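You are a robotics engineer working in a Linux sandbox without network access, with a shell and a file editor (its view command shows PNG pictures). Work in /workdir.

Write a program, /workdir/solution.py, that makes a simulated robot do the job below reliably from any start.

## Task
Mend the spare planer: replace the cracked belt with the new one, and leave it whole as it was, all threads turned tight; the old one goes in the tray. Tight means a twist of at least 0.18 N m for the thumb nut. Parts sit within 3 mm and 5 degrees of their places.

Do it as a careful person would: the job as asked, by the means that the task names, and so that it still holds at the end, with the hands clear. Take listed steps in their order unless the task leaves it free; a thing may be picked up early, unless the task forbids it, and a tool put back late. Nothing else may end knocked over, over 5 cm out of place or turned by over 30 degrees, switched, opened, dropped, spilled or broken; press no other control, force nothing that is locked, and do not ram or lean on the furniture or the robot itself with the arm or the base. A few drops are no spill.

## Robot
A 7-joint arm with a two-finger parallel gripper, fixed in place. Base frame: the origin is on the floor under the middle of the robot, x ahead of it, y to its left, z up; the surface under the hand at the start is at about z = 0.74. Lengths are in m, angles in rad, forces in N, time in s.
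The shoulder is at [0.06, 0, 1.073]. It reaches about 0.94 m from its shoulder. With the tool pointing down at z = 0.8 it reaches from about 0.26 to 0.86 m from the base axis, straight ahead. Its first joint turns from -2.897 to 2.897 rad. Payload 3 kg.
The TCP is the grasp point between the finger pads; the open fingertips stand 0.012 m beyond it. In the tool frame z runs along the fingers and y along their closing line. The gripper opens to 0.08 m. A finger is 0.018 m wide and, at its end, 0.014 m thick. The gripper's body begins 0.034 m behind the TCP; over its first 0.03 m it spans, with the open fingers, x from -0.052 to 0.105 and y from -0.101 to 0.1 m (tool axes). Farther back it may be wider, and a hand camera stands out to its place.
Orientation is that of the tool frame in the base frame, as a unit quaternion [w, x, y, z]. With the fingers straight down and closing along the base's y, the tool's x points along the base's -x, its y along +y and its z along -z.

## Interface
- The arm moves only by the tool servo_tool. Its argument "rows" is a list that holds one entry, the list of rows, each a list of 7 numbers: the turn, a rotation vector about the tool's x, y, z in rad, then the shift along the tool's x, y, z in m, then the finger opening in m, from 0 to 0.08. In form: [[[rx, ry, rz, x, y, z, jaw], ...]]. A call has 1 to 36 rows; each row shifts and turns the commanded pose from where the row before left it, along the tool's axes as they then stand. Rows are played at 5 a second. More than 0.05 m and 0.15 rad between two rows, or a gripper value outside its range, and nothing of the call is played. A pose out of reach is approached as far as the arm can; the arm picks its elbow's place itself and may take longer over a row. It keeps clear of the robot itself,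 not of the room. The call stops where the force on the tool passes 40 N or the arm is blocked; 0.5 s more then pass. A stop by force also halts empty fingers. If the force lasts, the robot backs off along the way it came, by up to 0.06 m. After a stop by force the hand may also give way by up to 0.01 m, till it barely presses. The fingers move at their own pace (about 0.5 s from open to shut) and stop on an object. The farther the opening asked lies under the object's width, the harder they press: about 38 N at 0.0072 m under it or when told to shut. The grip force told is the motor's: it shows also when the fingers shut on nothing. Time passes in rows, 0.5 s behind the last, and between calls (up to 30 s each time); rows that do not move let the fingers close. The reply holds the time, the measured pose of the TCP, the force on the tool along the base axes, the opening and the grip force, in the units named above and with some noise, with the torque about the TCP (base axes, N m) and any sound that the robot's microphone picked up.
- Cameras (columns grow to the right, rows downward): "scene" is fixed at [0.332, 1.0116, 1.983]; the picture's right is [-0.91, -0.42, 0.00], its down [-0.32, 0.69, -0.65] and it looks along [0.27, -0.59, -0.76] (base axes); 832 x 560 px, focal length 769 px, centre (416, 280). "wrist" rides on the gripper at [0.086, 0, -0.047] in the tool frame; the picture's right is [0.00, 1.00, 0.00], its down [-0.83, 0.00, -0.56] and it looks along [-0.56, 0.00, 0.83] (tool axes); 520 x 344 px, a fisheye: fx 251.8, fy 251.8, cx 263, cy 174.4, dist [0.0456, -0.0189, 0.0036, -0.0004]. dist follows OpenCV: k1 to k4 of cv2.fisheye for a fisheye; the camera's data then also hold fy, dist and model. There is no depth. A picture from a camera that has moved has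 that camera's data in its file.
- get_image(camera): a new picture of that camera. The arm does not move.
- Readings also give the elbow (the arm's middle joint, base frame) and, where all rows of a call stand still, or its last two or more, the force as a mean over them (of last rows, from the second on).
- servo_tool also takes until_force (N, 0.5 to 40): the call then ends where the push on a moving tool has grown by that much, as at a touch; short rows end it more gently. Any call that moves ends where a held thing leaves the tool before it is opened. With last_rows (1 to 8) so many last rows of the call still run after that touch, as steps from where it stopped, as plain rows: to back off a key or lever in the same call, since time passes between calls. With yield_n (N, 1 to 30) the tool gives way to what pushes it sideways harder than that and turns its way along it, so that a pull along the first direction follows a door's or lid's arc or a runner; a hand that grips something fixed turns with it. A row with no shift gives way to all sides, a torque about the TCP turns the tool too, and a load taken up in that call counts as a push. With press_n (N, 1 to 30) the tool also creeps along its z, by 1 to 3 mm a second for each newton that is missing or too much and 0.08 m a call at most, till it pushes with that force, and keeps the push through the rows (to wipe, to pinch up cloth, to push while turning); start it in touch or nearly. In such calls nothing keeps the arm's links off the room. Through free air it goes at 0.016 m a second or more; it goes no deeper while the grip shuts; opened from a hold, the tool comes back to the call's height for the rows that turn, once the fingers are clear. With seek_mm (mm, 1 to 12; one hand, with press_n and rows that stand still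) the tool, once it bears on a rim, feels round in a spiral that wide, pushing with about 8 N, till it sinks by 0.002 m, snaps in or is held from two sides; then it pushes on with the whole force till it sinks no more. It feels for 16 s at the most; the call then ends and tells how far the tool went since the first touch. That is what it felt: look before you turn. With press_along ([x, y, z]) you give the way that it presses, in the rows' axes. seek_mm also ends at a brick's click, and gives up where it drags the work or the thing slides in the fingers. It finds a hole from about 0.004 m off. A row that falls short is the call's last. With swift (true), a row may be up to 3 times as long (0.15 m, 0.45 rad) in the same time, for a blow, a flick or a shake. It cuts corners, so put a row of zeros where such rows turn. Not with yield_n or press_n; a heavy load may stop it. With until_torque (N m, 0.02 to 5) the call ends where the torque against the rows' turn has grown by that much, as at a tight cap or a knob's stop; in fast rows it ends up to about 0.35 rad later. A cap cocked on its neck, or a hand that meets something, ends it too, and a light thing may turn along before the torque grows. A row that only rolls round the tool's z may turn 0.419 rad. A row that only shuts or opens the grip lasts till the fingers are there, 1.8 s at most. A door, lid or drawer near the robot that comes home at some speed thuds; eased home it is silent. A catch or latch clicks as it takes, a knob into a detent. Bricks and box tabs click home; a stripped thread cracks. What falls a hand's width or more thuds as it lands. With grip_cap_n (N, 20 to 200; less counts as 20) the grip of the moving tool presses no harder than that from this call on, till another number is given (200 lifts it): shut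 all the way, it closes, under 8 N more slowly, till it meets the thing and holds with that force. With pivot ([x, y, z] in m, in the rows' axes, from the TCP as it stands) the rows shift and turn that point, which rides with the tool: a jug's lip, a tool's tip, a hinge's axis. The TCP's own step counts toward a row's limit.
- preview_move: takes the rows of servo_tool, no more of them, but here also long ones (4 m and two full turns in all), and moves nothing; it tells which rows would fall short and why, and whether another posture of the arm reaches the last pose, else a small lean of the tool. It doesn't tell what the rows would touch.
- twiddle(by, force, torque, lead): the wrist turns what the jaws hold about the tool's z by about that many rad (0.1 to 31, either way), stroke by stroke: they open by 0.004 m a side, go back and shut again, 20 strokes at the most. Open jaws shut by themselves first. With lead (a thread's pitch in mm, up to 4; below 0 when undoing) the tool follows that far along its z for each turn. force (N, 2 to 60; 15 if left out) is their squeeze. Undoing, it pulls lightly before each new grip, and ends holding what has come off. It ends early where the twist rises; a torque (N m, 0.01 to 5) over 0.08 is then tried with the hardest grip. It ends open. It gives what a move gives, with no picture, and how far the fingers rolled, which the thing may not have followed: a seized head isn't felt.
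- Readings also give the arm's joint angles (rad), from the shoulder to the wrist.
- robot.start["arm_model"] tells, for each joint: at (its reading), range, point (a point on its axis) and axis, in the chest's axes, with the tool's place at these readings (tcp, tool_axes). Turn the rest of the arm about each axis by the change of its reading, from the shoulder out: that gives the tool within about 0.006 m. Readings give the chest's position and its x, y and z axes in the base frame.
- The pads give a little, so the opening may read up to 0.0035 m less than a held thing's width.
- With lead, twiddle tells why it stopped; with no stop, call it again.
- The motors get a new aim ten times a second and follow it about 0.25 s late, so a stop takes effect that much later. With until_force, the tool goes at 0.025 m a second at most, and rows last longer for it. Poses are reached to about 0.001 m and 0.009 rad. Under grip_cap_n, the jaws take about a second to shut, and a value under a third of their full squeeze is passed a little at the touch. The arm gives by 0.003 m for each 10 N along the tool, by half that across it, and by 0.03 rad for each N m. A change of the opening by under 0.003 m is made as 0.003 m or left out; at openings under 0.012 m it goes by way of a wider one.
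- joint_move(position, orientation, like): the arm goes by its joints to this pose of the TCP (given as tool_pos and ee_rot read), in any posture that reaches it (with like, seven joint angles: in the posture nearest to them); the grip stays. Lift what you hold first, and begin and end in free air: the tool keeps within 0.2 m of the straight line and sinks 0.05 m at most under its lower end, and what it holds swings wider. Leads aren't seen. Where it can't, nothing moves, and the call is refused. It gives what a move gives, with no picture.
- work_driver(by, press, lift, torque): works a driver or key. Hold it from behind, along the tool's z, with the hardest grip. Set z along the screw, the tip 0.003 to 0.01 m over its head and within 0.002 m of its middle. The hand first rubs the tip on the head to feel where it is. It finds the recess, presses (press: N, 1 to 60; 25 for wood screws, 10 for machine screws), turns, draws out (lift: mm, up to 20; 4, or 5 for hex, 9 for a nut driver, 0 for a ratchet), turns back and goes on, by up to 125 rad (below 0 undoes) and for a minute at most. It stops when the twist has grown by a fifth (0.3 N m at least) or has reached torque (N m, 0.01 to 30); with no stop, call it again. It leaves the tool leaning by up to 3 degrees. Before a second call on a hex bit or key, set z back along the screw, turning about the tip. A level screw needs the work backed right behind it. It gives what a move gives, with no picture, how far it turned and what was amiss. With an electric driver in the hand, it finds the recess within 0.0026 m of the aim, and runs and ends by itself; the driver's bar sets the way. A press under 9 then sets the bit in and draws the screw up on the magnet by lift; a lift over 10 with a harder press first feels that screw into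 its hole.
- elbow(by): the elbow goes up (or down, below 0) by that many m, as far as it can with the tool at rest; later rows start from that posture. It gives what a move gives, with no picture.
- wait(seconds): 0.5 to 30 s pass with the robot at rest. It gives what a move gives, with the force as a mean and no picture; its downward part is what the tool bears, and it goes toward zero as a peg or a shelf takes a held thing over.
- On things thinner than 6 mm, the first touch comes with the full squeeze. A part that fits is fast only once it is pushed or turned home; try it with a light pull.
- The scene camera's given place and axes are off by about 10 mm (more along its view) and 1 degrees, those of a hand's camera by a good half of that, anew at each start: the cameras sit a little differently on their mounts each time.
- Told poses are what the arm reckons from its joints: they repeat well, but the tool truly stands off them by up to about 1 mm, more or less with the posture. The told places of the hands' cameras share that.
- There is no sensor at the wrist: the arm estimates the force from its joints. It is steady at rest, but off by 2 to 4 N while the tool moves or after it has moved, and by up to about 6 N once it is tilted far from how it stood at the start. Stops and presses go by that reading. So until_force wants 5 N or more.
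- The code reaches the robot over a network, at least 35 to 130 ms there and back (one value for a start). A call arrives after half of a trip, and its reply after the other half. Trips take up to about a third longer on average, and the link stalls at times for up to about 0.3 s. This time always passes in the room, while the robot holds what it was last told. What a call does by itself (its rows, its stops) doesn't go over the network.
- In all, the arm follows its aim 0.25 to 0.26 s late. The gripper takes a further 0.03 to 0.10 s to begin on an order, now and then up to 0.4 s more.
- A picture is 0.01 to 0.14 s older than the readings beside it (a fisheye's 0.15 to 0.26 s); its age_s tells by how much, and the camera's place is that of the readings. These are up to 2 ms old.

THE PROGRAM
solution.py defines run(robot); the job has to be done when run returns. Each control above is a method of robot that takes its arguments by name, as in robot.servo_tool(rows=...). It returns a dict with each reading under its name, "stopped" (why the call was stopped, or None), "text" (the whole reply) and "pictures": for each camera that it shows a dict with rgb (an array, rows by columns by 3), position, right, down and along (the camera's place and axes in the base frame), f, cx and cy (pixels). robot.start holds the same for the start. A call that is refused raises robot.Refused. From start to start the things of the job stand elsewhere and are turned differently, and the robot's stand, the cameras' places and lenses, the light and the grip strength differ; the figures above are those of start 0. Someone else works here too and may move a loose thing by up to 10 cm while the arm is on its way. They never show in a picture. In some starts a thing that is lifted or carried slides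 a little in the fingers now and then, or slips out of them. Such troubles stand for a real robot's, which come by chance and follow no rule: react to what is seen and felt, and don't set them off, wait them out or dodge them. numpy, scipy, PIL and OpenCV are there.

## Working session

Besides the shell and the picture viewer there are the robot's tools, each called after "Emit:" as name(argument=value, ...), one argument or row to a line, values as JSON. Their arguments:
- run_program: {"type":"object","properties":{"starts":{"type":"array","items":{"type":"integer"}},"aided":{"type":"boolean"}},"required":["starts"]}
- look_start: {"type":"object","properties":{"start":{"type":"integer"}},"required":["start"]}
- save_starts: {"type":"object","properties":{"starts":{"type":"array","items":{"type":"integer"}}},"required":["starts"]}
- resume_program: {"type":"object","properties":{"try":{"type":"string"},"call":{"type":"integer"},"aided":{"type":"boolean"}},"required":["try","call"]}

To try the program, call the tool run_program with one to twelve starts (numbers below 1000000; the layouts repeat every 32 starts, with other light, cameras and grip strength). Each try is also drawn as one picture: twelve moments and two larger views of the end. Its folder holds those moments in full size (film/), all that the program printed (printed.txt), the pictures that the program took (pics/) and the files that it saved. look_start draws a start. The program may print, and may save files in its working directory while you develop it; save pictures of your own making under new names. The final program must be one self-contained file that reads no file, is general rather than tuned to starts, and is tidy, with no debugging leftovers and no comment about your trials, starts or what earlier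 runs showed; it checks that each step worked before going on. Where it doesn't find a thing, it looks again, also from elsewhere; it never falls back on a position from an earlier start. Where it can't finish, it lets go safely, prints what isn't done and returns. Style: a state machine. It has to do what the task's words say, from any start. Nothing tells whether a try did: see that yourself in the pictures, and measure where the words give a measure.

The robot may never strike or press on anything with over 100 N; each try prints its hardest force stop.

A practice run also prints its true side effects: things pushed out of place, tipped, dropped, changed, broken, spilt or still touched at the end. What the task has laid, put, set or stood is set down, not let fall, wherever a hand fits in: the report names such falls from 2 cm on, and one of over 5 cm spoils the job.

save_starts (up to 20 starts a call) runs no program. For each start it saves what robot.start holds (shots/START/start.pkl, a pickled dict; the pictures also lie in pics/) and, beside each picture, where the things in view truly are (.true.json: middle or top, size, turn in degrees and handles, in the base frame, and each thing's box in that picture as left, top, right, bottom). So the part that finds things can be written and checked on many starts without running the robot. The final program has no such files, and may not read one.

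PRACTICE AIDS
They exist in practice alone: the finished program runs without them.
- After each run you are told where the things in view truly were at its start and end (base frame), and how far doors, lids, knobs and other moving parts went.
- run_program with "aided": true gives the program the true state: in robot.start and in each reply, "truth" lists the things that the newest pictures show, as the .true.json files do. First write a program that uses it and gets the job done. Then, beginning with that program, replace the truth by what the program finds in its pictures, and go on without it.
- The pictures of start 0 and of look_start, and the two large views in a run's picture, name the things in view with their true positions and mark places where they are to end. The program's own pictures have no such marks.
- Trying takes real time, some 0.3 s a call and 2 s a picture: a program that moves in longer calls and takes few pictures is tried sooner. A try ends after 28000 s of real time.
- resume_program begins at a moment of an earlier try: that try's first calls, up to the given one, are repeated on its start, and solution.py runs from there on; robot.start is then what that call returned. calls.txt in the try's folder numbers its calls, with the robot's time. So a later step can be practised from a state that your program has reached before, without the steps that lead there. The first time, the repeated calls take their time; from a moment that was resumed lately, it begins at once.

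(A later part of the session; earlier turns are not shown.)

```bash
cd /workdir && cat src/e_parts.py
```

```text
# ------------------------------------------------------------------------------ the parts

PITCHES = np.radians([0, -9, 9, -17, 17, -25, 25, -32, 32, 41, 49])     # over 0 the camera rises
ASKEW = np.radians(4)   # a part that lies more askew in the hand is not fitted so


class Grasp(NamedTuple):
    """A line across a part: the fingers come `opening` apart, go `bite` beyond it and shut to within `width`."""
    cost: float
    at: tuple
    across: np.ndarray
    opening: float
    width: tuple
    bite: float


class Hold(NamedTuple):
    """A way to come at a part as it lies: the tool's frame on the part, and the way `down` to it.

    `grip` is the part's frame in the tool's once the fingers have shut to within `width`.
    A hold without them is a hook: the fingers do not shut but slide the part along the table.
    """
    cost: float
    tool: np.ndarray
    opening: float
    down: np.ndarray = -Z
    width: tuple = None
    grip: np.ndarray = None


def resting(pose, points, level):
    """The pose, raised or lowered until the lowest of the points lies at the level."""
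    return shifted(pose, (level - points[:, 2].min()) * Z)


def pitched(at, yaw, pitch):
    return pointing(at, yaw) @ twist([0, 0, 0, 0, pitch, 0])


class Part:
    """A loose part and where it is known to be.  Each kind of part tells, in its own frame:

    how it looks: `shape`, `material`, points of its `figure` and of its `surround`, and the turns
    about its `middle` after which it looks nearly the same (`look_alikes`);
    how it is held: `grasps`, the most that the fingers may `squeeze`, and how it may `slide` in them;
    how it is fitted: its `seat` over the plate, and the `fall` over which it is felt down to it.
    """

    middle = np.array([-0.003, 0, 0.006])
    look_alikes = np.pi * np.eye(6)[3:]
    squeeze = 200
    slide = (0.01, 0, 0.01, 0, 0.15, 0.05)
    held_mask = 'clear'

    def __init__(self, name, fitted):
        self.name = name
        self.fitted = fitted    # it sits on the drive
        self.pose = None        # where it was last seen to lie
        self.lost = False       # it may have left that place
        self.hold = None        # how it was taken
        self.grip = None        # its frame in the tool's, while it is held
        self.misses = []        # tool frames at which the hand has failed to take it
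        self.slides = 0         # how often it has been slid along the table

    @property
    def centre(self):
        return place(self.pose, self.middle)

    @property
    def lowest(self):
        return place(self.pose, self.points)[:, 2].min()

    @property
    def footprint(self):
        """A level frame under the part."""
        return frame([*self.pose[:2, 3], self.lowest], yaw_of(self.pose))

    def block(self):
        low, high = (bound(place(inverse(self.footprint) @ self.pose, self.points), axis=0) for bound in (np.min, np.max))
        return Block(self.footprint, low[0], high[0], low[1], high[1], self.lowest + high[2], rough=True)

    def put_at(self, pose, level):
        """Take the part to lie in the pose, or flat on the level if it nearly does."""
        up = np.copysign(1, pose[2, 2])
        flat = frame(place(pose, self.middle), yaw_of(pose)) @ frame(turn=np.diag([1, up, up])) @ frame(-self.middle)
        flat = resting(flat, place(flat, self.points), level)
        self.pose = flat if np.abs(place(flat - pose, self.points)[:, 2]).max() < 0.003 else pose
        self.lost = False

    def holds(self):
        """The ways to take the part as it lies."""
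        holds = [hold for grasp, side in product(self.grasps, (1, -1)) for hold in self.holds_on(grasp, side)]
        return holds + (self.hooks() if self.lowest < TABLE_Z + 0.001 and abs(self.pose[2, 2]) > 0.999 else [])

    def holds_on(self, grasp, side):
        """Holds on one grasp; those from which the part is soonest set upright cost least.

        The hand pitches about the grasp's line.  Where that line is steep, the hand
        follows it with some slack, and the shutting fingers turn the part by the rest.
        """
        points, centre = place(self.pose, self.points), place(self.pose, grasp.at)
        across = side * self.pose[:3, :3] @ grasp.across
        roll, down = np.arcsin(np.clip(across[2], -1, 1)), unit(across * across[2] - Z)
        axes = np.c_[np.cross(across, down), across, down]
        square = np.arctan2(*(-self.pose[:3, 2] @ axes)[::2])
        pitches = [*PITCHES, square] if 0.02 < abs(square) < 0.7 else PITCHES
        slacks = [slack for slack in (0, 0.2, 0.45) if 0 <= abs(roll) - slack < 0.65]
        depth = max(points[:, 2].max() - centre[2] - 0.013, 0)
        for pitch, slack in product(pitches, slacks):
            turn = np.copysign(slack, roll) * axes[:, 0]
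            way = turned(frame(centre, turn=axes), centre, turn)
            tips = 0.012 * np.cos(pitch) + 0.009 * abs(np.sin(pitch))
            tool = way @ twist([0, 0, grasp.bite - tips, 0, pitch, 0])
            too_low = points[:, 2].min() + 0.002 - finger_points(tool, grasp.opening)[:, 2].min()
            tool = shifted(tool, -np.clip(too_low, 0, 0.004) * way[:3, 2])
            x, _, z = place(inverse(tool), points).T
            if ((z > -0.031) | (np.abs(x - 0.028) > 0.086)).all():
                grip = inverse(turned(tool, centre, -turn)) @ self.pose
                askew = lean_of(inverse(grip))
                cost = (grasp.cost + 1.5 * (askew > ASKEW) + 3 * askew + 8 * max(askew - 0.56, 0)
                        + lean_of(tool) + 4 * slack + 40 * depth)
                yield Hold(cost, inverse(self.pose) @ tool, grasp.opening, way[:3, 2], grasp.width, grip)

    def hooks(self):
        return []

    def bearings(self):
        """Places, in the base frame, at which fingertips can bear on the part."""
        points = place(self.pose, self.points)
        crest = points[points[:, 2] > points[:, 2].max() - 0.004]
        return crest[::len(crest) // 6 + 1] - 0.0025 * Z

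    def drags(self):
        """Ways to set the shut fingers on or in a part that lies low, so as to slide it."""
        if self.lowest > TABLE_Z + 0.02:
            return
        for point, yaw, pitch in product(self.bearings(), np.radians(range(0, 360, 15)), PITCHES):
            tool = pitched(point, yaw, pitch)
            tips = finger_points(tool, 0.0)
            tool = inverse(self.pose) @ shifted(tool, point - tips[tips[:, 2] < tips[:, 2].min() + 0.001].mean(0))
            x, y, z = place(inverse(tool), self.figure).T
            if not ((np.abs(x) < 0.012) & (np.abs(y) < 0.017) & (z < 0.009)).any():
                yield Hold(1 + 2 * abs(pitch), tool, 0.0)

    def is_on(self, seat):
        step = untwist(inverse(seat) @ self.pose)
        return np.hypot(*step[:2]) < 0.0028 and abs(step[2]) < 0.0022 and np.linalg.norm(step[3:]) < 0.05

    def is_held_well(self):
        """Whether the part lies so in the hand that it can be put on the drive."""
        tool = inverse(self.grip)
        low, high = self.good_holds
        return bool((low < tool[:3:2, 3]).all() and (tool[:3:2, 3] < high).all() and lean_of(tool) < ASKEW)


class Belt(Part):
    """A belt is pinched by its wall, which leaves it round."""

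    points = at_heights(oval(0.0206, 0.008), 0, 0.012)
    figure = at_heights(oval(0.019, 0.012), 0.003, 0.009)
    surround = np.vstack([at_heights(oval(radius, 0.016), 0.006) for radius in (0.028, 0.01)])
    look_alikes = Part.look_alikes[2:]
    seat, fall = BELT_SEAT, 0.02
    PINCH_AT = 0.018        # here the inner finger fits between the stud's boss and the small pulley
    good_holds = (PINCH_AT - 0.0025, 0.0125), (PINCH_AT + 0.0025, 0.019)

    def __init__(self, name, fitted, shape, material):
        super().__init__(name, fitted)
        self.shape, self.material = shape, material
        taper = np.arcsin(0.003 / HALF_SPAN)
        self.grasps = []
        for side, x in product((-1, 1), (self.PINCH_AT, 0.03, 0.0, -0.018, -0.034)):
            wall = (x, side * (0.0161 - x * np.tan(taper)), 0.006)
            self.grasps += [Grasp(1.5 * (x != self.PINCH_AT), wall, heading(np.pi / 2 - side * taper), 0.014, (0.0007, 0.009), 0.0035),
                            Grasp(2.0 + 20 * abs(x), wall, Z, 0.035, (0.007, 0.016), 0.008)]
        self.grasps.append(Grasp(2.5, (-HALF_SPAN - 0.018, 0, 0.006), X, 0.018, (0.0007, 0.009), 0.0035))

    def put_at(self, pose, level):
        """Both faces of a belt are alike: the upper one counts as its top."""
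        super().put_at(pose if pose[2, 2] > 0 else pose @ twist([0, 0, 0.012, np.pi, 0, 0]), level)

    def holds_on(self, grasp, side):
        """A finger gets into the belt only through its open face."""
        return [hold for hold in super().holds_on(grasp, side) if grasp.across[2] or hold.down @ self.pose[:3, 2] < -0.6]

    def bearings(self):
        if self.pose[2, 2] < 0.99:
            return super().bearings()
        return place(self.pose, [(x, 0, 0.004) for x in (-0.036, -0.015, 0.005, 0.025)])

    def hooks(self):
        """One finger of the wide open hand inside the belt, and the other outside."""
        def inside(points):
            along = np.clip(points[:, 0], -HALF_SPAN, HALF_SPAN)
            return 0.0146 - 0.003 * along / HALF_SPAN - np.hypot(points[:, 0] - along, points[:, 1])

        finger = np.array([(x, y, z) for x in (-0.009, 0.009) for y in (0.04, 0.054) for z in (0.004, 0.012)])
        hooks = []
        for x, yaw, side, pitch in product((-0.038, -0.02, 0.0, 0.02), np.radians(range(0, 360, 15)), (-1, 1), PITCHES):
            near, far = finger * [1, side, 1], finger * [1, -side, 1]
            tool = pitched(x * X, yaw, pitch) @ frame(-near.mean(0))
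            play = inside(place(tool, near)).min()
            if play > 0.002 and inside(place(tool, far)).max() < -0.008:
                cost = 0.6 + 1.5 * self.slides + 2 * abs(pitch) + 0.001 / play
                hooks.append(Hold(cost, resting(tool, finger_points(tool, 0.08), 0.004), 0.08))
        return hooks


class Cover(Part):
    shape, material = COVER, 'black'
    middle = np.array([-0.003, 0, 0.0125])
    points = at_heights(oval(0.0265, 0.01), 0, 0.025)
    figure = at_heights(oval(0.022, 0.016), 0.003, 0.021)
    surround = at_heights(oval(0.033, 0.012), 0.012)
    squeeze = 22
    seat, fall = 0.0, 0.028
    good_holds = (-0.012, 0.017), (0.012, 0.031)
    grasps = ([Grasp(cost, (x, 0, 0.0125), Y, 0.068, (0.037, 0.056), 0.0055)
               for cost, x in ((0, -0.003), (0.6, 0.02), (0.6, -0.025), (0.7, 0.038), (0.7, -0.04))]
              + [Grasp(2.0, (x, y, 0.0125), Z, 0.045, (0.019, 0.029), 0.005) for x in (-0.03, 0.0, 0.03) for y in (-0.018, 0.018)])

    def bearings(self):
        """The fingers bear on the cover's top, or stand in it where it lies upside down."""
        if abs(self.pose[2, 2]) < 0.99:
            return super().bearings()
        return place(self.pose, [(x, 0, 0.0225 if self.pose[2, 2] > 0 else 0.017) for x in (-0.038, 0.0, 0.033)])


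class Nut(Part):
    shape, material = NUT, 'brass'
    middle = np.array([0, 0, 0.0095])
    points = np.vstack([at_heights(circle(0.0127, 0.006), 0.004, 0.015), circle(0.006, 0.006)[0]])
    figure = at_heights(circle(0.0095, 0.008), 0.006, 0.013)
    surround = at_heights(circle(0.018, 0.01), 0.0095)
    look_alikes = [np.r_[0, 0, 0, tilt * heading(yaw)] for tilt, count in ((0.6, 6), (1.57, 8), (2.5, 6), (np.pi, 1))
                   for yaw in np.arange(count) * 2 * np.pi / count]
    slide, held_mask = (0, 0, 0.01, 0, 0.15, 0), 'lens'
    seat, fall = NUT_SEAT, 0.018
    good_holds = (-0.012, 0.013), (0.012, 0.02)
    grasps = ([Grasp(0, (0, 0, 0.0095), heading(yaw), 0.045, (0.02, 0.028), 0.0065) for yaw in np.radians(range(0, 180, 30))]
              + [Grasp(3.0, (0, 0, 0.008), Z, 0.035, (0.008, 0.018), 0.0065)])

    def put_at(self, pose, level):
        """The nut is round: its x is taken to lie level."""
        axis = pose[:3, 2]
        across = unit(np.cross(Z, axis) + 1e-6 * X)
        super().put_at(frame(pose[:3, 3], turn=np.c_[across, np.cross(axis, across), axis]), level)

    def is_on(self, seat):
        """Whether the nut is on its stud, however far it is turned."""
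        x, y, z = self.pose[:3, 3] - seat[:3, 3]
        return np.hypot(x, y) < 0.003 and -0.004 < z < THREAD + 0.003 and tilt_of(self.pose) < 0.25
```

```bash
cd /workdir && sed -n 1,360p src/f_job.py
```

```text
# ------------------------------------------------------------------------------ the work at the bench

HOVER = 0.06            # the hand looks from this far over a hold
NEAR = 0.028            # and feels its way from this far
GENTLE = 20             # N with which the fingers first meet a part
TOPPLING = 0.35         # a part that is let go at a greater tilt may come to lie anyhow
CREDIBLE = 0.4          # the least support for a part that is seen where it is expected

# Views of the drive: the tool's yaw against the pulleys' line, and its place over the cover's top.
CALIBRATION_VIEWS = [(-90, 0, 0.03, 0.17), (-180, -0.01, 0, 0.14), (0, 0, 0.02, 0.14), (75, 0, 0.02, 0.07),
                     (0, 0.02, 0, 0.05), (-90, -0.06, -0.02, 0.07), (-90, 0.06, 0, 0.07), (-180, -0.02, 0, 0.05)]
AROUND = np.array(grid(-0.3, 0.3, -0.3, 0.3, 0))
CHECK_VIEWS = [(-180, -0.02, 0, 0.06), (-90, 0, 0, 0.06), (0, 0.02, 0, 0.06)]

# Places in the cradle's frame (x away from the robot, y to its left) that the camera searches from.
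LOOKOUTS = [(0.02, 0.28), (-0.18, 0.0), (0.0, -0.3), (0.04, 0.0), (-0.2, 0.26), (-0.2, -0.26), (0.18, -0.2), (0.18, 0.14),
            (-0.06, 0.5), (-0.06, -0.52)]


class Bench:
    """What the robot knows of the work place, and its skills there."""

    def __init__(self, robot):
        self.robot, self.arm = robot, Arm(robot)
        self.nut, self.cover = Nut('thumb nut', True), Cover('belt cover', True)
        self.old_belt = Belt('cracked belt', True, OLD_BELT, 'streak')
        self.new_belt = Belt('new belt', False, NEW_BELT, 'yellow')
        self.parts = (self.nut, self.cover, self.old_belt, self.new_belt)
        self.held = None
        self.drive = self.tray = self.card = self.table_view = None

    # -- the room

    @property
    def cradle(self):
        return lifted(self.drive, TABLE_Z) @ frame(yaw=-DRIVE_SKEW)

    def seat(self, part):
        return shifted(self.drive, part.seat * Z)

    def fixtures(self):
        if self.drive is None:
            return []
        blocks = [Block(self.cradle, -0.057, 0.155, -0.184, 0.151, 0.755),                  # board
                  Block(self.cradle, -0.055, 0.015, -0.18, 0.145, 0.825, rough=True),       # walls
                  Block(self.cradle, 0.1, 0.15, -0.075, -0.025, 0.86, rough=True),          # rest of the handle
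                  Block(self.cradle, -0.04, 0.138, -0.165, 0.129, PLATE_Z, rough=True)]     # planer
        for x0, x1, radius, top in ((0, 0, 0.007, STUD_TOP), (-HALF_SPAN, -HALF_SPAN, 0.017, PULLEY_TOP),
                                    (HALF_SPAN, HALF_SPAN, 0.011, PULLEY_TOP),
                                    (-HALF_SPAN, HALF_SPAN, 0.024, NUT_SEAT * self.cover.fitted),
                                    (0, 0, 0.013, (NUT_SEAT + 0.015) * self.nut.fitted)):
            blocks.append(Block(self.drive, x0, x1, 0, 0, PLATE_Z + top, radius))
        if self.tray is not None:
            x, y = TRAY_INSIDE / 2 + 0.0015
            blocks.append(Block(self.tray, -x, x, -y, y, TRAY_FLOOR_Z))
            blocks += [Block(self.tray, *wall, TABLE_Z + TRAY_HEIGHT, 0.003)
                       for wall in ((-x, x, y, y), (-x, x, -y, -y), (x, x, -y, y), (-x, -x, -y, y))]
        if self.card is not None:
            width, height = CARD_SIZE
            blocks.append(Block(self.card, 0, height, -width / 2, width / 2,
                                TABLE_Z + height * np.sin(CARD_LEAN), slope=np.tan(CARD_LEAN)))
        return blocks

    def blocks(self, without=None):
        return self.fixtures() + [part.block() for part in self.parts if part.pose is not None
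                                  and not (part.fitted or part.lost or part in (self.held, without))]

    # -- moving

    def detour(self, start, goal):
        """Stations that take a load between the drive and the cradle's sides over the bare table in front."""
        if start[2, 3] < goal[2, 3]:
            return self.detour(goal, start)[::-1]
        (x, y, _), (x_low, y_low, _) = place(inverse(self.cradle), [start[:3, 3], goal[:3, 3]])
        if x < -0.1 or abs(y) > 0.17 or abs(y_low) < 0.17:
            return []
        lane = [lifted(shifted(start, self.cradle[:3, :3] @ [-0.16 - x, 0.25 * (y_low - y), 0]), goal[2, 3])]
        return lane + [shifted(goal, self.cradle[:3, :3] @ [-0.15 - x_low, 0, 0])] * int(x_low > -0.1)

    def travel(self, goal):
        """Bring the hand to the goal over everything in the way."""
        if self.arm.winding > 0.9:
            self.arm.lift_elbow()
            if self.arm.winding > 1.2:
                self.arm.unwind()
        stations, load = [self.arm.aim, goal], np.zeros((1, 3))
        if self.held is not None:
            load = place(self.held.grip, self.held.points)
            stations[1:1] = self.detour(*stations)
        distance, angle = apart(self.arm.aim, goal)
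        if distance < 0.015 and angle < 0.1:
            stop = self.arm.move(goal, 0.005)
        else:
            stop = self.arm.follow(way_over(self.blocks(), stations, self.arm.jaw, load))
        if stop:
            raise Trouble('the arm was stopped on its way: ' + stop)

    def choose(self, options, blocks, beside):
        """The best of the options (cost, tool frame, opening, anything) that the arm reaches.

        The hand has to keep clear of the blocks, and its fingers of those `beside`.
        """
        waiting, rated, refused = sorted(options, key=lambda option: -option[0]), [], []
        while (waiting or rated) and len(refused) < 15:
            if waiting and (not rated or waiting[-1][0] < rated[0][0]):
                cost, tool, opening, detail = waiting.pop()
                if reachable(tool):
                    roll = abs(posture(tool)[3] - posture(self.arm.aim)[3])
                    cost += (crowding(blocks, beside, tool, opening) + (0.03 if self.held is None else 0.12) * roll
                             + 0.5 * ramp(stretch(tool), FULL_STRETCH - 0.015, FULL_STRETCH))
                    if np.isfinite(cost):
                        heappush(rated, (cost, len(waiting), tool, detail))
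                continue
            _, _, tool, detail = heappop(rated)
            if not any(np.less(apart(tool, other), (0.02, 0.12)).all() for other in refused):
                if self.arm.can_reach(tool):
                    return tool, detail
                refused.append(tool)
        raise Trouble('there is no way for the hand to get there')

    # -- looking

    def look_at(self, point, height, turn=0.0):
        """A view of a point from about this height over it."""
        yaw = azimuth(point) + turn
        tool = drawn_in(pointing(point + height * Z - 0.2 * height * heading(yaw), yaw))
        room = headroom(self.blocks(), np.vstack([body_points(tool), finger_points(tool, self.arm.jaw)]), 0.03)
        self.travel(drawn_in(shifted(tool, max(0.0, 0.02 - room) * Z)))
        return self.arm.look()

    def views_of_drive(self, stations):
        views = []
        for yaw, x, y, z in stations:
            self.travel(drawn_in(self.drive @ pointing([x, y, NUT_SEAT + z], np.radians(yaw))))
            views.append(self.arm.look())
        return views

    def find_planer(self):
        """Find the closed drive, beginning where the scene camera shows the planer's colour."""
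        places = [point for _, point in housing_places(View(self.robot.start['pictures']['scene']))]
        places += [SHOULDER + 0.7 * heading(angle) for angle in np.radians([0, 30, 60, 85, 15, -30, -60, -85])]
        for point in places:
            point = np.r_[point[:2], PLATE_Z]
            for _ in range(2):
                view = self.look_at(point, 0.23)
                view.gains = self.arm.gains = colour_gains([view], lifted(frame(point), TABLE_Z)[:3, 3] + AROUND)
                pose, backed = find_drive(view, point)
                if backed < 0.45:
                    break
                if np.linalg.norm(pose[:2, 3] - point[:2]) < 0.04 and backed > 0.65:
                    self.drive = lifted(pose, PLATE_Z)
                    return
                point = np.r_[pose[:2, 3], PLATE_Z]
        raise Trouble('the planer is not to be seen')

    def calibrate_camera(self):
        """Learn how the hand camera sits on its mount from views round the closed drive."""
        views = self.views_of_drive(CALIBRATION_VIEWS)
        self.arm.gains = colour_gains(views, place(self.cradle, grid(-0.26, -0.14, -0.16, 0.16, 0)))
        for view in views:
            view.gains, view.maps = self.arm.gains, {}
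        drive, mount = calibrate_on_drive(views, self.drive)
        if np.median([support([view], CLOSED_DRIVE, drive) for view in views]) < 0.5:
            raise Trouble('the views of the drive do not agree')
        self.drive, self.arm.mount = drive, mount

    def find_card(self, view):
        sightings = CARD_PATTERN.search(view, place(self.cradle, [0.19, 0.34, 0]), TABLE_Z, 0.2,
                                        yaw_of(self.cradle), count=6)
        if sightings and sightings[0][2] > 0.5:
            self.card = sightings[0][1]

    def find_tray(self):
        spots = [(0.0, -0.3), (-0.12, -0.35), (0.1, -0.4), (-0.03, 0.3)]
        points = [place(self.cradle, [*spot, 0]) for spot in spots]
        for point in points if self.tray is None else [self.tray[:3, 3]] + points:
            view = self.look_at(point, 0.25)
            sightings = TRAY_PATTERN.search(view, point, TABLE_Z, 0.2, yaw_of(self.cradle))
            if sightings and sightings[0][2] > 0.5:
                self.tray = sightings[0][1]
                return
        raise Trouble('the tray is not to be seen')

    def review_drive(self, views):
        """Bring the drive's pose up to date."""
        shape = OPEN_DRIVE if not self.cover.fitted else CLOSED_DRIVE if self.nut.fitted else COVER
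        pose, backed = fit(views, shape, self.drive)
        if backed < 0.35:
            raise Trouble('the drive is not where it was')
        self.drive = pose

    def views_round(self, point, height):
        turns = np.radians([-75, 0, 75]) * (1 if posture(self.arm.aim)[3] < azimuth(point) else -1)
        return [self.look_at(point, height, turn) for turn in turns]

    def search_round(self, part, point):
        """The pose of a part near a point, seen from afar and then from close by, and the support for it."""
        fixtures = self.fixtures()
        point = np.r_[point[:2], ground(fixtures, point[None])[0]]
        views = self.views_round(point, 0.2)
        pose, backed = find_part(views, part, point, 0.18, fixtures)
        if backed < CREDIBLE:
            return None, 0.0
        point = place(pose, part.middle)
        return find_part(views + self.views_round(point, 0.08), part, point, 0.08, fixtures)

    def locate(self, part):
        """Search for a loose part: where it was last, then from all round the cradle."""
        points = [place(self.cradle, [*spot, 0]) for spot in LOOKOUTS]
        if part.pose is not None:
            points = [part.centre] + sorted(points, key=lambda point: np.linalg.norm(point - part.centre))
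        part.lost, part.fitted = True, False
        best = None, 0.56
        for point in points:
            best = max(best, self.search_round(part, point), key=lambda found: found[1])
            if best[1] > 0.64:
                break
        if best[0] is None:
            raise Trouble(f'the {part.name} is not to be seen')
        part.put_at(best[0], ground(self.fixtures(), place(best[0], [part.middle]))[0])
        part.fitted = part.is_on(self.seat(part))

    def review(self, part):
        """Look at a part from where the hand is; search for it if it is gone."""
        view = self.arm.look()
        if part.fitted:
            self.review_drive([view])
            part.pose = self.seat(part)
            return
        pose, backed = fit([view], part.shape, part.pose, FLAT, (12, 8, 5, 3, 2, 2), about=part.footprint)
        if backed > CREDIBLE:
            part.pose = pose
        else:
            self.locate(part)

    def inspect(self, part):
        """See how the held part lies in the fingers, where it can slide and swivel."""
        view = self.arm.look()
        nudges = [np.zeros(6)] + [sign * np.eye(6)[k] * part.slide for sign in (-0.8, 0.8) for k in (0, 2, 4)]
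        fits = [fit([view], part.shape, view.tool @ twist(nudge) @ part.grip, part.slide, (14, 10, 6, 4, 3, 2, 2),
                    part.held_mask, view.tool) for nudge in nudges]
        pose, backed = max(fits, key=lambda found: found[1])
        pose, backed = fits[0] if fits[0][1] > backed - 0.1 else (pose, backed)
        if backed > CREDIBLE:
            part.grip = inverse(view.tool) @ pose
        return view

    def is_seated(self, part):
        """Whether views from three sides show the part in its place on the drive."""
        views = self.views_of_drive(CHECK_VIEWS)
        part.pose, backed = fit(views, part.shape, self.seat(part), LEVEL if part is self.nut else LOOSE,
                                (12, 8, 5, 3, 2, 2))
        part.fitted = backed > CREDIBLE and part.is_on(self.seat(part))
        part.lost = not part.fitted
        if part.fitted:
            self.review_drive(views)
        return part.fitted

    # -- handling

    def best_hold(self, part):
        """The tool frame and the hold with which the part is best taken as it lies, or else dragged."""
        def options(holds):
            for hold in holds:
                tool = part.pose @ hold.tool
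                misses = sum(np.less(apart(tool, miss), (0.01, 0.3)).all() for miss in part.misses)
                yield hold.cost + 2 * misses, tool, hold.opening, hold

        blocks = self.blocks(without=part)
        if part.fitted:
            return self.choose(options(hold for hold in part.holds() if hold.cost < 0.5), blocks, [])
        beside = [block for block in blocks if not (block.rough and block.holds(part.centre))]
        try:
            return self.choose(options(part.holds()), blocks, beside)
        except Trouble:
            part.lost = True
            found = self.choose(options(part.drags()), blocks, beside)
            part.lost = False
            return found

    def come_over(self, part):
        """Hover over the best hold of the part until it lies as expected; gives the hold."""
        if part.fitted:
            part.pose = self.seat(part)
        elif part.pose is None or part.lost:
            self.locate(part)
        for _ in range(5):
            tool, hold = self.best_hold(part)
            hover = drawn_in(shifted(tool, (HOVER - NEAR) * Z - NEAR * hold.down))
            self.arm.jaw = hold.opening
            self.travel(hover)
            self.review(part)
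            distance, angle = apart(tool, part.pose @ hold.tool)
            if distance < 0.006 and angle < 0.06 and apart(hover, self.arm.aim)[0] < 0.005:
                return hold
        raise Trouble(f'the {part.name} does not stay where it is seen')

    def miss(self, part, hold, reason):
        """Give up a hold: open the fingers and go back the way they came."""
        part.misses.append(part.pose @ hold.tool)
        part.lost = not part.fitted
        self.arm.grip(hold.opening)
        self.arm.move(shifted(self.arm.aim, -NEAR * hold.down), 0.01)
        raise Trouble(f'the fingers {reason} the {part.name}')

    def go_round(self, part, hold):
        """Lower the open fingers round the part."""
        tool = part.pose @ hold.tool
        self.arm.move(shifted(tool, -NEAR * hold.down), 0.01)
        if self.arm.feel_down(tool, 8) > 0.003:
            self.miss(part, hold, 'came down on something at')

    def shut_on(self, part, hold):
        for cap in (GENTLE, part.squeeze):
            self.arm.grip(0.0, grip_cap_n=cap)
        if not hold.width[0] < self.arm.opening < hold.width[1]:
            self.miss(part, hold, 'have not got')
        self.held, part.hold, part.grip, part.fitted = part, hold, hold.grip, False
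        self.arm.least_opening = hold.width[0]

    def slide(self, part, hold):
        """Draw a hooked part into the open, toward the robot; in the tray, to its middle."""
        part.lost, part.slides = True, part.slides + 1
        blocks, start, points = self.blocks(), self.arm.aim, place(part.pose, part.points)
        finger = min(finger_points(start, hold.opening), key=lambda point: np.linalg.norm(point - part.centre))
        x, y, _ = place(inverse(self.cradle), finger)

        def cost(aside, shift):
            cramped = [min(crowding(blocks, blocks, tool, hold.opening), 99)
                       + 20 * (headroom(blocks, points + tool[:3, 3] - start[:3, 3], 0.01) < -0.006)
                       for tool in between(start, shifted(start, shift), 0.01, 0.1)]
            return np.mean(cramped) + 3 * abs(abs(y + aside) - 0.29) * (x > -0.06) + abs(aside)

        if self.in_tray(part.centre[None]) > 0:
            shift = (self.tray[:3, 3] - part.centre) * [1, 1, 0]
        else:
            _, shift = min(((aside, self.cradle[:3, :3] @ [min(-0.21 - x, -0.03), aside, 0])
                            for aside in np.arange(-0.15, 0.16, 0.03)), key=lambda way: cost(*way))
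        self.arm.move(shifted(start, shift), 0.01, until_force=14)
        part.pose = shifted(part.pose, (self.arm.pose[:3, 3] - start[:3, 3]) * [1, 1, 0])
        self.arm.move(shifted(self.arm.aim, 0.004 * Z - 0.006 * unit(shift)))
        self.arm.rise(HOVER)

    def unscrew(self, hold):
        """Turn the nut off its stud; where the wrist does not tell that it is off, a light pull does."""
        loose = shifted(self.seat(self.nut), THREAD * Z) @ hold.tool
        for _ in range(7):
            stop, _ = self.arm.twiddle(by=-31, force=20, torque=0.8, lead=-1000 * LEAD)
            if 'come off' not in stop:
                if self.arm.pose[2, 3] < loose[2, 3] + 0.002:
                    continue
                self.arm.move(frame(loose[:3, 3], turn=self.arm.aim[:3, :3]), 0.003)
            self.shut_on(self.nut, hold)
            if not self.arm.move(shifted(self.arm.aim, 0.012 * Z), 0.003, until_force=12):
                return
            self.arm.grip(hold.opening)
            self.held = None
            self.arm.move(frame(loose[:3, 3] - 0.001 * Z, turn=self.arm.aim[:3, :3]), 0.003)
```

```bash
cd /workdir && sed -n 361,700p src/f_job.py; cat dev/z_debug.py dev/z_drop.py; cat rs.sh lg.sh
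```

```text
        raise Trouble('the thumb nut does not come off')

    def take(self, part):
        for _ in range(4):
            hold = self.come_over(part)
            self.go_round(part, hold)
            if hold.width is None:
                self.slide(part, hold)
                continue
            if part is self.nut and part.fitted:
                self.unscrew(hold)
            else:
                self.shut_on(part, hold)
            self.arm.rise(0.02, 0.004)
            self.arm.rise(0.015)
            return
        raise Trouble(f'the {part.name} does not come into the open')

    def clings(self, part, gap):
        """Whether the part has gone along with one of the pads, which have opened by the gap."""
        view = self.arm.look()
        fits = [fit([view], part.shape, view.tool @ frame(side * gap * Y) @ part.grip, (0.003,) * 3 + (0.03,) * 3,
                    (5, 3, 2, 2), about=view.tool) for side in (0, -1, 1)]
        pose, backed = max(fits, key=lambda found: found[1])
        between_pads = place(pose @ inverse(part.grip), np.zeros(3))
        return backed > CREDIBLE and abs(place(inverse(view.tool), between_pads)[1]) > 0.6 * gap

    def let_go(self):
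        """Open the fingers and draw them back; an upright part that clings to a pad is gripped and let go anew."""
        part, self.held = self.held, None
        part.pose, gap = self.arm.pose @ part.grip, (part.hold.opening - self.arm.opening) / 2
        self.arm.grip(part.hold.opening)
        for _ in range(3):
            if tilt_of(part.pose) > TOPPLING or not self.clings(part, gap):
                break
            self.arm.grip(0.0, grip_cap_n=GENTLE)
            self.arm.grip(part.hold.opening)
        self.arm.draw_back(0.02, 0.005)
        self.arm.draw_back(HOVER - 0.02)

    def lay_options(self, part, targets, leans):
        """Tool frames that lay the held part at the targets (cost, pose).

        The part is level, leans outward, or gives as much as the hand needs to stand less aslant.
        A hand that lies nearly flat has to point away from the robot, or the forearm comes too low.
        """
        options = []
        for cost, target in targets:
            level, middle = target @ inverse(part.grip), place(target, part.middle)
            outward, upward = np.cross(heading(azimuth(middle)), Z), unit(np.cross(level[:3, 2], -Z))
            gives = [lean_of(level) - most for most in np.radians([70, 60, 49, 40, 32, 24, 12])]
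            turns = [lean * outward for lean in np.radians(leans)] + [give * upward for give in gives if give > 0]
            for turn in turns:
                tool = turned(level, middle, turn)
                points = np.vstack([place(tool @ part.grip, part.points), finger_points(tool, part.hold.opening)])
                if lean_of(tool) < np.radians(71 if tool[:3, 2] @ heading(azimuth(middle)) > 0.8 else 50):
                    options.append((cost + 14 * np.linalg.norm(turn), resting(tool, points, target[2, 3]),
                                    part.hold.opening, target))
        return options

    def lay_down(self, part, targets, leans):
        """Set the held part down at the best of the targets and let go of it."""
        blocks = self.blocks()
        tool, target = self.choose(self.lay_options(part, targets, leans), blocks, blocks)
        self.travel(drawn_in(shifted(tool, 0.04 * Z)))
        self.inspect(part)
        targets = [(cost + 5 * apart(target, other)[0] + apart(target, other)[1], other) for cost, other in targets]
        tool, target = self.choose(self.lay_options(part, targets, leans), blocks, blocks)
        self.travel(drawn_in(shifted(tool, 0.04 * Z)))
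        self.arm.move(shifted(tool, 0.02 * Z), 0.01)
        if self.arm.feel_down(shifted(tool, -0.001 * Z), 6) > 0.012:
            raise Trouble(f'something is in the way of the {part.name}')
        self.let_go()
        if tilt_of(part.pose) > TOPPLING:
            self.locate(part)
        else:
            part.pose = frame([*part.pose[:2, 3], target[2, 3]], yaw_of(part.pose))
            self.review(part)

    def park(self, part):
        """Lay the held part on bare table in front of the cradle."""
        wish = np.array([-0.165, -0.13 if part is self.cover else 0.0 if part is self.nut else 0.1])
        blocks, targets = self.blocks(), []
        for x in (-0.145, -0.165, -0.19):
            for y in np.arange(-0.25, 0.26, 0.04):
                for yaw in np.radians(range(0, 360, 30)):
                    target = self.cradle @ frame([x, y, 0], yaw)
                    points = place(target, part.points)
                    if ground(blocks, points, 0.035).max() > TABLE_Z:
                        continue
                    around = place(target, 1.3 * part.points * [1, 1, 0])[None]
                    bare = self.table_view.read(self.table_view.map('table'), self.table_view.project(around)).mean()
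                    askew = 0.0 if part is self.nut else abs(np.sin(yaw))
                    targets.append((5 * np.linalg.norm([x, y] - wish) + 3 * (1 - bare) + 0.5 * askew, target))
        if not targets:
            raise Trouble('there is no free place on the table')
        self.lay_down(part, sorted(targets, key=lambda target: target[0])[:120], (0, -12, 12))

    def in_tray(self, points):
        """How far the points keep inside the tray's walls."""
        inside = place(inverse(self.tray), points)[:, :2]
        return (TRAY_INSIDE / 2 - np.abs(inside)).min()

    def scrap(self, part):
        """Lay the held part in the tray."""
        points = np.vstack([part.points, finger_points(inverse(part.grip), part.hold.opening)])
        targets = []
        for x in np.arange(-0.03, 0.031, 0.01):
            for y in np.arange(-0.03, 0.031, 0.01):
                for yaw in np.radians(range(0, 360, 15)):
                    target = lifted(self.tray, TRAY_FLOOR_Z) @ frame([x, y, 0], yaw)
                    gap = self.in_tray(place(target, points))
                    if gap > 0.006:
                        targets.append((0.012 / gap, target))
        self.lay_down(part, targets, (0, 5, 10, 15))

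    def put_on(self, part):
        """Bring the held part down onto the drive; gives the height that is left over its seat."""
        def goal():
            turn = yaw_of(self.cradle) - yaw_of(self.drive @ inverse(part.grip) @ DOWN) if part is self.nut else 0.0
            return self.seat(part) @ frame(yaw=turn) @ inverse(part.grip)

        self.travel(shifted(goal(), (part.fall + 0.02) * Z))
        self.inspect(part)
        if not part.is_held_well():
            raise Trouble(f'the {part.name} has moved in the fingers')
        tool = goal()
        self.arm.move(shifted(tool, part.fall * Z), 0.005)
        left = self.arm.feel_down(shifted(tool, -0.0005 * Z), 6, 0.002)
        for radius in (3, 5):
            if left > (0.0085 if part is self.nut and radius > 3 else 0.002):
                self.arm.feel_round(radius)
                left = self.arm.pose[2, 3] - tool[2, 3]
        return left


# ------------------------------------------------------------------------------ the job

class State(Enum):
    SURVEY = 'find the planer, the tray and the new belt'
    UNSCREW_NUT = 'take off the thumb nut'
    PARK_NUT = 'lay the thumb nut aside'
    LIFT_COVER = 'take off the belt cover'
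    PARK_COVER = 'lay the belt cover aside'
    PULL_OLD_BELT = 'take off the cracked belt'
    SCRAP_OLD_BELT = 'lay the cracked belt in the tray'
    TAKE_NEW_BELT = 'take the new belt'
    FIT_NEW_BELT = 'put the new belt on the pulleys'
    TAKE_COVER = 'take the belt cover'
    FIT_COVER = 'put the belt cover back'
    TAKE_NUT = 'take the thumb nut'
    START_NUT = 'put the thumb nut on its stud'
    TIGHTEN_NUT = 'turn the thumb nut tight'
    DONE = 'done'


# Where the job goes on after trouble in a state that begins with a part in the hand.
FALL_BACK = {State.PARK_NUT: State.UNSCREW_NUT, State.PARK_COVER: State.LIFT_COVER,
             State.SCRAP_OLD_BELT: State.PULL_OLD_BELT, State.FIT_NEW_BELT: State.TAKE_NEW_BELT,
             State.FIT_COVER: State.TAKE_COVER, State.START_NUT: State.TAKE_NUT, State.TIGHTEN_NUT: State.TAKE_NUT}
MOST_VISITS = 7
TIGHT = 0.35            # N m asked of the wrist, whose reading is rough


class Job(Bench):
    """The state machine.  Each state has a method of its name that gives the next state."""

    def run(self):
        state, self.visits = State.SURVEY, Counter()
        while state is not State.DONE and self.visits[state] < MOST_VISITS:
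            self.visits[state] += 1
            try:
                state = getattr(self, state.name.lower())()
            except (Trouble, self.robot.Refused) as trouble:
                print(f'Trouble in "{state.value}": {trouble}')
                self.free_hand(isinstance(trouble, Slipped))
                state = FALL_BACK.get(state, state)
        self.withdraw()
        steps = list(State)
        undone = [step.value for step in steps[steps.index(state):-1]]
        print('Not done: ' + '; '.join(undone) if undone else 'The planer has its new belt.')

    def free_hand(self, slipped):
        """After trouble: get clear, lay down what is still held, and straighten the arm."""
        for attempt in range(3):
            try:
                if slipped and self.held is not None:
                    self.held.pose, self.held.lost = self.arm.pose @ self.held.grip, True
                    self.held = None
                if self.arm.aim[2, 3] < PLATE_Z + 0.15:
                    self.arm.move(drawn_in(shifted(self.arm.aim, 0.04 * Z)), 0.01)
                if not slipped and (self.held is None or attempt):
                    self.arm.unwind()
                if self.held is not None:
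                    self.park(self.held)
                return
            except (Trouble, self.robot.Refused) as trouble:
                slipped = isinstance(trouble, Slipped)

    def withdraw(self):
        """End with an empty hand, well over the work."""
        try:
            if self.held is not None:
                self.arm.feel_down(lifted(self.arm.aim, TABLE_Z), 6)
                self.let_go()
            self.arm.move(drawn_in(lifted(self.arm.aim, max(self.arm.aim[2, 3], PLATE_Z + 0.2))))
        except (Trouble, self.robot.Refused) as trouble:
            print(f'Trouble in getting clear: {trouble}')

    def is_aside(self, part):
        """Whether a part that has been off the drive lies on the table, out of the way."""
        if part.lost:
            self.locate(part)
        return not part.fitted and part.lowest < TABLE_Z + 0.003

    def survey(self):
        self.drive = None
        self.find_planer()
        self.calibrate_camera()
        self.find_card(self.look_at(place(self.cradle, [0.0, 0.3, 0]), 0.28))
        self.locate(self.new_belt)
        self.table_view = self.look_at(place(self.cradle, [-0.17, 0.0, 0]), 0.3)
        self.find_tray()
        return State.UNSCREW_NUT

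    def unscrew_nut(self):
        if self.is_aside(self.nut):
            return State.LIFT_COVER
        self.take(self.nut)
        return State.PARK_NUT

    def park_nut(self):
        self.park(self.nut)
        return State.LIFT_COVER if self.is_aside(self.nut) else State.UNSCREW_NUT

    def lift_cover(self):
        if self.is_aside(self.cover):
            return State.PULL_OLD_BELT
        self.take(self.cover)
        return State.PARK_COVER

    def park_cover(self):
        self.park(self.cover)
        return State.PULL_OLD_BELT if self.is_aside(self.cover) else State.LIFT_COVER

    def is_scrapped(self):
        part = self.old_belt
        return not part.fitted and self.in_tray(place(part.pose, part.points)) > -0.005

    def take_until(self, part, is_good):
        """Take a part; as long as only an awkward hold reaches it, lay it in the open and take it anew."""
        for _ in range(5):
            self.take(part)
            if is_good():
                return
            self.park(part)
        raise Trouble(f'the {part.name} cannot be held well')

    def pull_old_belt(self):
        """Also a belt that has fallen into the tray is taken up, to be set down there."""
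        self.find_tray()
        if self.visits[State.PULL_OLD_BELT] == MOST_VISITS and self.is_scrapped():
            print('Not done: the cracked belt has fallen into the tray and could not be set down anew')
            return State.TAKE_NEW_BELT
        self.take_until(self.old_belt, lambda: lean_of(inverse(self.old_belt.grip)) < 0.45)
        return State.SCRAP_OLD_BELT

    def scrap_old_belt(self):
        self.scrap(self.old_belt)
        self.find_tray()
        return State.TAKE_NEW_BELT if self.is_scrapped() else State.PULL_OLD_BELT

    def take_new_belt(self):
        self.take_until(self.new_belt, self.new_belt.is_held_well)
        return State.FIT_NEW_BELT

    def fit_new_belt(self):
        if self.put_on(self.new_belt) > 0.007:
            raise Trouble('the new belt does not go over the pulleys')
        self.let_go()
        return State.TAKE_COVER if self.is_seated(self.new_belt) else State.TAKE_NEW_BELT

    def take_cover(self):
        self.take_until(self.cover, self.cover.is_held_well)
        return State.FIT_COVER

    def fit_cover(self):
        if self.put_on(self.cover) > 0.006:
            raise Trouble('the belt cover does not go over the drive')
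        self.let_go()
        return State.TAKE_NUT if self.is_seated(self.cover) else State.TAKE_COVER

    def take_nut(self):
        self.take_until(self.nut, self.nut.is_held_well)
        return State.START_NUT

    def start_nut(self):
        if self.put_on(self.nut) > 0.0085:
            raise Trouble('the thumb nut does not find its stud')
        self.held, self.arm.least_opening, self.nut.fitted = None, None, True
        return State.TIGHTEN_NUT

    def turn_nut(self, by, torque):
        """Turn the nut on, with the fingertips clear of the cover; gives how far, and whether the twist rose."""
        lowest = PLATE_Z + NUT_SEAT + 0.0145
        if self.arm.pose[2, 3] < lowest:
            self.arm.move(lifted(self.arm.aim, lowest + 0.001))
        stop, rolled = self.arm.twiddle(by=by, force=30, torque=torque, lead=1000 * LEAD)
        return rolled, 'torque asked' in stop

    def tighten_nut(self):
        """The wrist's reading is rough: a rise of the twist counts at the thread's end, and is tried once more."""
        turned, tight = 0.0, False
        for torque in (TIGHT,) * 5 + (0.85 * TIGHT,) * 3:
            rolled, rose = self.turn_nut(31, torque)
            turned += rolled
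            if rose and turned > 2 * np.pi * (THREAD / LEAD - 0.2):
                rolled, rose = self.turn_nut(2 * np.pi, torque)
                tight = rolled < 1.0 or not rose
                if tight:
                    break
        self.arm.grip(self.nut.hold.opening)
        self.arm.rise(HOVER)
        if not (self.is_seated(self.nut) and tight and self.nut.pose[2, 3] < PLATE_Z + NUT_SEAT + 0.002):
            raise Trouble('the thumb nut is not tight')
        return State.DONE


def run(robot):
    Job(robot).run()


# ======== dev only
import pickle, time, traceback
np.set_printoptions(legacy='1.25', suppress=True, linewidth=250)
_log = None
def log(*a):
    global _log
    if _log is None: _log = open('log.txt', 'w')
    print(*a, file=_log, flush=True)
def _f(T): return f"[{T[0,3]*1e3:.1f} {T[1,3]*1e3:.1f} {T[2,3]*1e3:.1f} yaw {np.degrees(yaw_of(T)):.1f} tilt {np.degrees(tilt_of(T)):.1f}]" if T is not None else None
def _t(T):
    p = posture(T); return f"[{p[0]*1e3:.1f} {p[1]*1e3:.1f} {p[2]*1e3:.1f} yaw {np.degrees(p[3]):.1f} lean {np.degrees(p[4:]).round(1)}]"
class Spy:
    def __init__(s, r): s.r = r; s.start = r.start; s.Refused = r.Refused; s.n = 0; s.truth = {}
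    def __getattr__(s, name):
        def call(**k):
            rep = getattr(s.r, name)(**k); s.n += 1
            if 'truth' in rep:
                s.truth = {t['name']: t for t in rep['truth']}
            if name == 'get_image':
                log(f'  #{s.n} pic', [(n, t['centre'], t.get('yaw'), t.get('tilt')) for n, t in s.truth.items() if n in ('belt', 'cracked belt', 'belt cover', 'thumb nut')] or '')
            elif name == 'preview_move':
                if 'short' in rep['text']: log(f'  #{s.n} preview', rep['text'][:200])
            else:
                extra = [l[:170] for l in rep['text'].split('\n') if not l.startswith(('elbow', 'chest', 'time_s', 'tool_pos', 'ee_rot', 'force', 'mean f', 'ft_t', 'opening', 'finger_f', 'joint'))]
                opt = {a: b for a, b in k.items() if a != 'rows'}
                if name != 'wait' or extra: log(f"  #{s.n} {name[:5]} {len(k['rows'][0]) if 'rows' in k else ''} {opt or ''} t={rep['time_s']} p={rep['tool_pos']} F={rep['force']} w={rep['opening']} q3={rep['joint angles'][2]:.2f}", *extra)
            return rep
        return call
def _tr(s, p):
    t = s.robot.truth.get('belt' if p is s.new_belt else p.name)
    if t is None: return 'no truth'
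    mid = p.middle if p is not s.nut else np.array([0, 0, .0075])
    return f"TRUTH off {((place(p.pose, mid) - t['centre']) * 1e3).round().astype(int)} tilt {t.get('tilt')} in cradle {(place(inverse(s.cradle), t['centre']) * 1e3).round().astype(int)}"
def _wrap(cls, name, show):
    old = getattr(cls, name)
    def new(self, *a, **k):
        try: r = old(self, *a, **k)
        except Trouble as e:
            log(f'! {name}: {e}'); raise
        log(f'> {name}', show(self, r, *a)); return r
    setattr(cls, name, new)
_fit = fit
_last = [0]
def fit(*a, **k):
    r = _fit(*a, **k); _last[0] = round(r[1], 2); return r
_wrap(Bench, 'find_planer', lambda s, r: _f(s.drive))
_wrap(Bench, 'calibrate_camera', lambda s, r: (_f(s.drive), (untwist(s.arm.mount) * [1e3, 1e3, 1e3, 57.3, 57.3, 57.3]).round(1)))
_wrap(Bench, 'find_card', lambda s, r, v: _f(s.card))
_wrap(Bench, 'find_tray', lambda s, r: _f(s.tray))
_wrap(Bench, 'review_drive', lambda s, r, v: (_f(s.drive), _last[0]))
_wrap(Bench, 'locate', lambda s, r, p: (p.name, _f(p.pose), p.fitted, _tr(s, p)))
_wrap(Bench, 'search_round', lambda s, r, p, at: (p.name, s.robot.n, (place(inverse(s.cradle), at)[:2] * 1e3).round(), _f(r[0]), round(r[1], 2)))
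_wrap(Bench, 'review', lambda s, r, p: (p.name, _f(p.pose), _last[0], _tr(s, p)))
_wrap(Bench, 'inspect', lambda s, r, p: (p.name, 'tool on part', _t(inverse(p.grip)), 'part', _f(s.arm.pose @ p.grip), round(support([r], p.shape, r.tool @ p.grip, p.held_mask), 2)))
_wrap(Bench, 'is_seated', lambda s, r, p: (p.name, r, _f(p.pose), _f(s.seat(p))))
_wrap(Bench, 'choose', lambda s, r, *a: (_t(r[0]), round(stretch(r[0]), 3), getattr(r[1], 'cost', '')))
_wrap(Bench, 'clings', lambda s, r, p, g: (p.name, r))
_wrap(Bench, 'put_on', lambda s, r, p: (p.name, round(r * 1e3, 1)))
def _state(name):
    old = getattr(Job, name)
    def new(self):
        log(f'=== {name} (call {self.robot.n}, cpu {time.process_time():.0f})')
        pickle.dump(self.snapshot(), open(f'state_{self.robot.n:04d}_{name}.pkl', 'wb'))
        return old(self)
    setattr(Job, name, new)
def _snap(s):
    return dict(drive=s.drive, tray=s.tray, card=s.card, mount=s.arm.mount, parts=[(p.pose, p.lost, p.fitted, p.grip) for p in s.parts], held=None if s.held is None else s.parts.index(s.held), jaw=s.arm.jaw)
Job.snapshot = _snap
for _s in list(State)[:-1]: _state(_s.name.lower())
_look = Arm.look
def _keep(self):
    self.settle(self.robot.wait(seconds=0.5))
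    picture = self.robot.get_image(camera='wrist')['pictures']['wrist']
    d = dict(picture); d['rgb'] = cv2.imencode('.png', np.asarray(picture['rgb'], np.uint8))[1]
    pickle.dump((d, self.mount, self.pose, self.opening, self.robot.truth), open(f'view_{self.robot.n:04d}.pkl', 'wb'))
    return View(picture, self.mount, self.gains, self.pose, self.opening)
Arm.look = _keep
def run(robot):
    try: Job(Spy(robot)).run()
    except Exception:
        log(traceback.format_exc()); raise


# ======== dev: let parts fall at random moments of the job
import random
_follow = Arm.follow
_job = []
def _dropping(self, way, **options):
    job = _job[0]
    if job.held is not None and job.fuse is not None and self.least_opening is not None and not options:
        while job.fuse < len(way) - 1 and way[job.fuse][2, 3] < TABLE_Z + 0.13: job.fuse += 1
        if job.fuse >= len(way) - 1:
            job.fuse = max(0, job.fuse - len(way))
        else:
            k, job.fuse = job.fuse, None
            while k > 33:
                _follow(self, way[:20]); way = way[20:]; k -= 20
            rows = self.rows(way[:k + 2])
            for r in rows[k:]: r[6] = min(.08, self.opening + .008)
            self.least_opening = None; self.jaw = rows[-1][6]
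            rep = self.robot.servo_tool(rows=[rows]); self.aim = way[k + 1]; self.settle(rep)
            log('! DROP', job.held.name, 'at', (place(inverse(job.cradle), (way[k] @ job.held.grip)[:3, 3]) * 1e3).round())
            print('injected drop:', job.held.name)
            raise Slipped('dropped')
    return _follow(self, way, **options)
Arm.follow = _dropping
_init = Job.__init__
def _new(self, robot):
    _init(self, robot); self.fuse = None; self.phases = set(); _job.append(self)
    self.rng = random.Random(repr((SALT, robot.start['tool_pos'], robot.start['pictures']['scene']['rgb'][::50, ::50].tolist())))
Job.__init__ = _new
_shut = Bench.shut_on
def _shut_on(self, part, hold):
    phase = (part.name, self.new_belt.fitted)
    if phase not in self.phases:
        self.phases.add(phase)
        self.fuse = self.rng.randrange(4, 32) if self.rng.random() < CHANCE else None
    else:
        self.fuse = None
    _shut(self, part, hold)
Bench.shut_on = _shut_on
#!/bin/bash
# rs.sh RUN : troubles and searches
grep -E '^(!|> (locate|search_round))|passed its limit|blocked|Trace|Error' runs/$1/log.txt | grep -vE "^! (put_on|find_tray): dropped" | sed -E 's/yaw //g; s/array\(//; s/  +/ /g' | awk '/search_round/{s=$0; if (s ~ /0\.[89][0-9]?\)$/ || s ~ /1\.0\)$/) next} {print}' | sed -E "s/'\[[0-9. -]+tilt/'[tilt/" | cut -c1-${2:-150}
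#!/bin/bash
# lg.sh run : high-level log
grep -E '^(=|>|!|Trace|  File|[A-Za-z]*Error)|stopped|preview|sound|heard' runs/$1/log.txt | cut -c1-${2:-200}
```

```bash
cd /workdir && cat dev/t_search.py; ls runs | tail -30; du -sh runs; df -h . | tail -1
```

```text
import re
exec(open('dev/t_holds.py').read().split("if __name__")[0])
def cases(runs):
    out=[]
    for run in runs:
        L=open(f'runs/{run}/log.txt').read().split('\n'); pics=[]; truth={}; seen=set(); epoch=0; st=None; mine=[]
        for l in L:
            if l.startswith('===') : st=int(re.search(r'call (\d+)',l)[1]); stn=l.split()[1]
            if 'DROP' in l or 'left the tool' in l or 'grip_cap' in l: epoch+=1
            m=re.match(r'  #(\d+) pic (.*)',l)
            if m:
                pics.append(int(m[1]))
                for n,c,y,t in (eval(m[2]) if m[2].strip() else []): truth[epoch,n]=(np.array(c),y,t)
            m=re.match(r"> search_round \('([a-z ]+)', (\d+), array\(\[(.*?)\]\), (None|'.*'), ([\d.]+)",l)
            if m:
                k=3 if m[4]=='None' else 6; at=tuple(float(x) for x in m[3].split(','))
                if (epoch,m[1],at) in seen: continue
                seen.add((epoch,m[1],at)); mine.append(dict(run=run,name=m[1],ns=pics[-k:],at=at,epoch=epoch,was=float(m[5]),state=(st,stn)))
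        for c in mine: c['truth']=truth.get((c['epoch'],'belt' if c['name']=='new belt' else c['name']))
        out+=mine
    return out
def setup(c):
    b=Job(R()); s=pickle.load(open(f"runs/{c['run']}/state_{c['state'][0]:04d}_{c['state'][1]}.pkl",'rb'))
    if s['drive'] is None: s=load_state(c['run'])
    b.drive,b.tray,b.card=s['drive'],s['tray'],s['card']
    for p,q in zip(b.parts,s['parts']): p.fitted=q[2]
    part=[p for p in b.parts if p.name==c['name']][0]; part.fitted=False
    if part is not b.nut and c['state'][1]!='survey': b.nut.fitted=False
    fx=b.fixtures(); pt=place(b.cradle,[c['at'][0]/1e3,c['at'][1]/1e3,0]); pt[2]=ground(fx,pt[None])[0]
    return b,part,fx,pt,[lv(c['run'],n) for n in c['ns']]
def off(c,part,pose):
    if pose is None or c['truth'] is None: return 999,99
    mid=part.middle if part.name!='thumb nut' else np.array([0,0,.0075]); t=np.degrees(tilt_of(pose)); tt=c['truth'][2] or 0
    if 'belt' in part.name and 'cover' not in part.name: t,tt=min(t,180-t),min(tt,180-tt)
    return round(np.linalg.norm(place(pose,mid)-c['truth'][0])*1e3),round(abs(t-tt))
RUNS=sorted(f[5:-8] for f in glob.glob('runs/02[6-9]_*/log.txt')+glob.glob('runs/0[3-9]*/log.txt'))
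if __name__=='__main__':
    name=sys.argv[1]
    for i,c in enumerate(cases(RUNS)):
        if c['name']!=name or c['state'][1]=='survey': continue
        b,part,fx,pt,vs=setup(c); t0=time.time()
        pos=c['truth'] is not None and np.linalg.norm(c['truth'][0][:2]-pt[:2])<.17
        if not pos and (len(sys.argv)<3 or c['was']<.42): continue
        pose,bk=find_part(vs[:3],part,pt,.18,fx); s=f"{i} {c['run'][1:]} {c['ns'][0]} {'+' if pos else '-'} far {off(c,part,pose)} {bk:.2f}"
        if len(vs)>3 and pose is not None:
            pose,bk=find_part(vs,part,place(pose,part.middle),.08,fx); s+=f" near {off(c,part,pose)} {bk:.2f}"
        print(s,f"was {c['was']}",(place(inverse(b.cradle),c['truth'][0])*1e3).round() if pos else '',c['truth'][2] if pos else '',f"{time.time()-t0:.0f}s",flush=True)
022_start22
022_start23
022_start24
022_start25
022_start26
022_start27
022_start30
023_start30
024_start30
025_start15
026_start2
026_start30
026_start7
027_start0
027_start1
027_start3
027_start4
027_start5
027_start6
027_start8
027_start9
028_start0
028_start10
028_start11
028_start12
028_start13
028_start4
028_start5
028_start6
029_start12
2.7G	runs
/dev/vda        252G  4.2G   77G   6% /
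```

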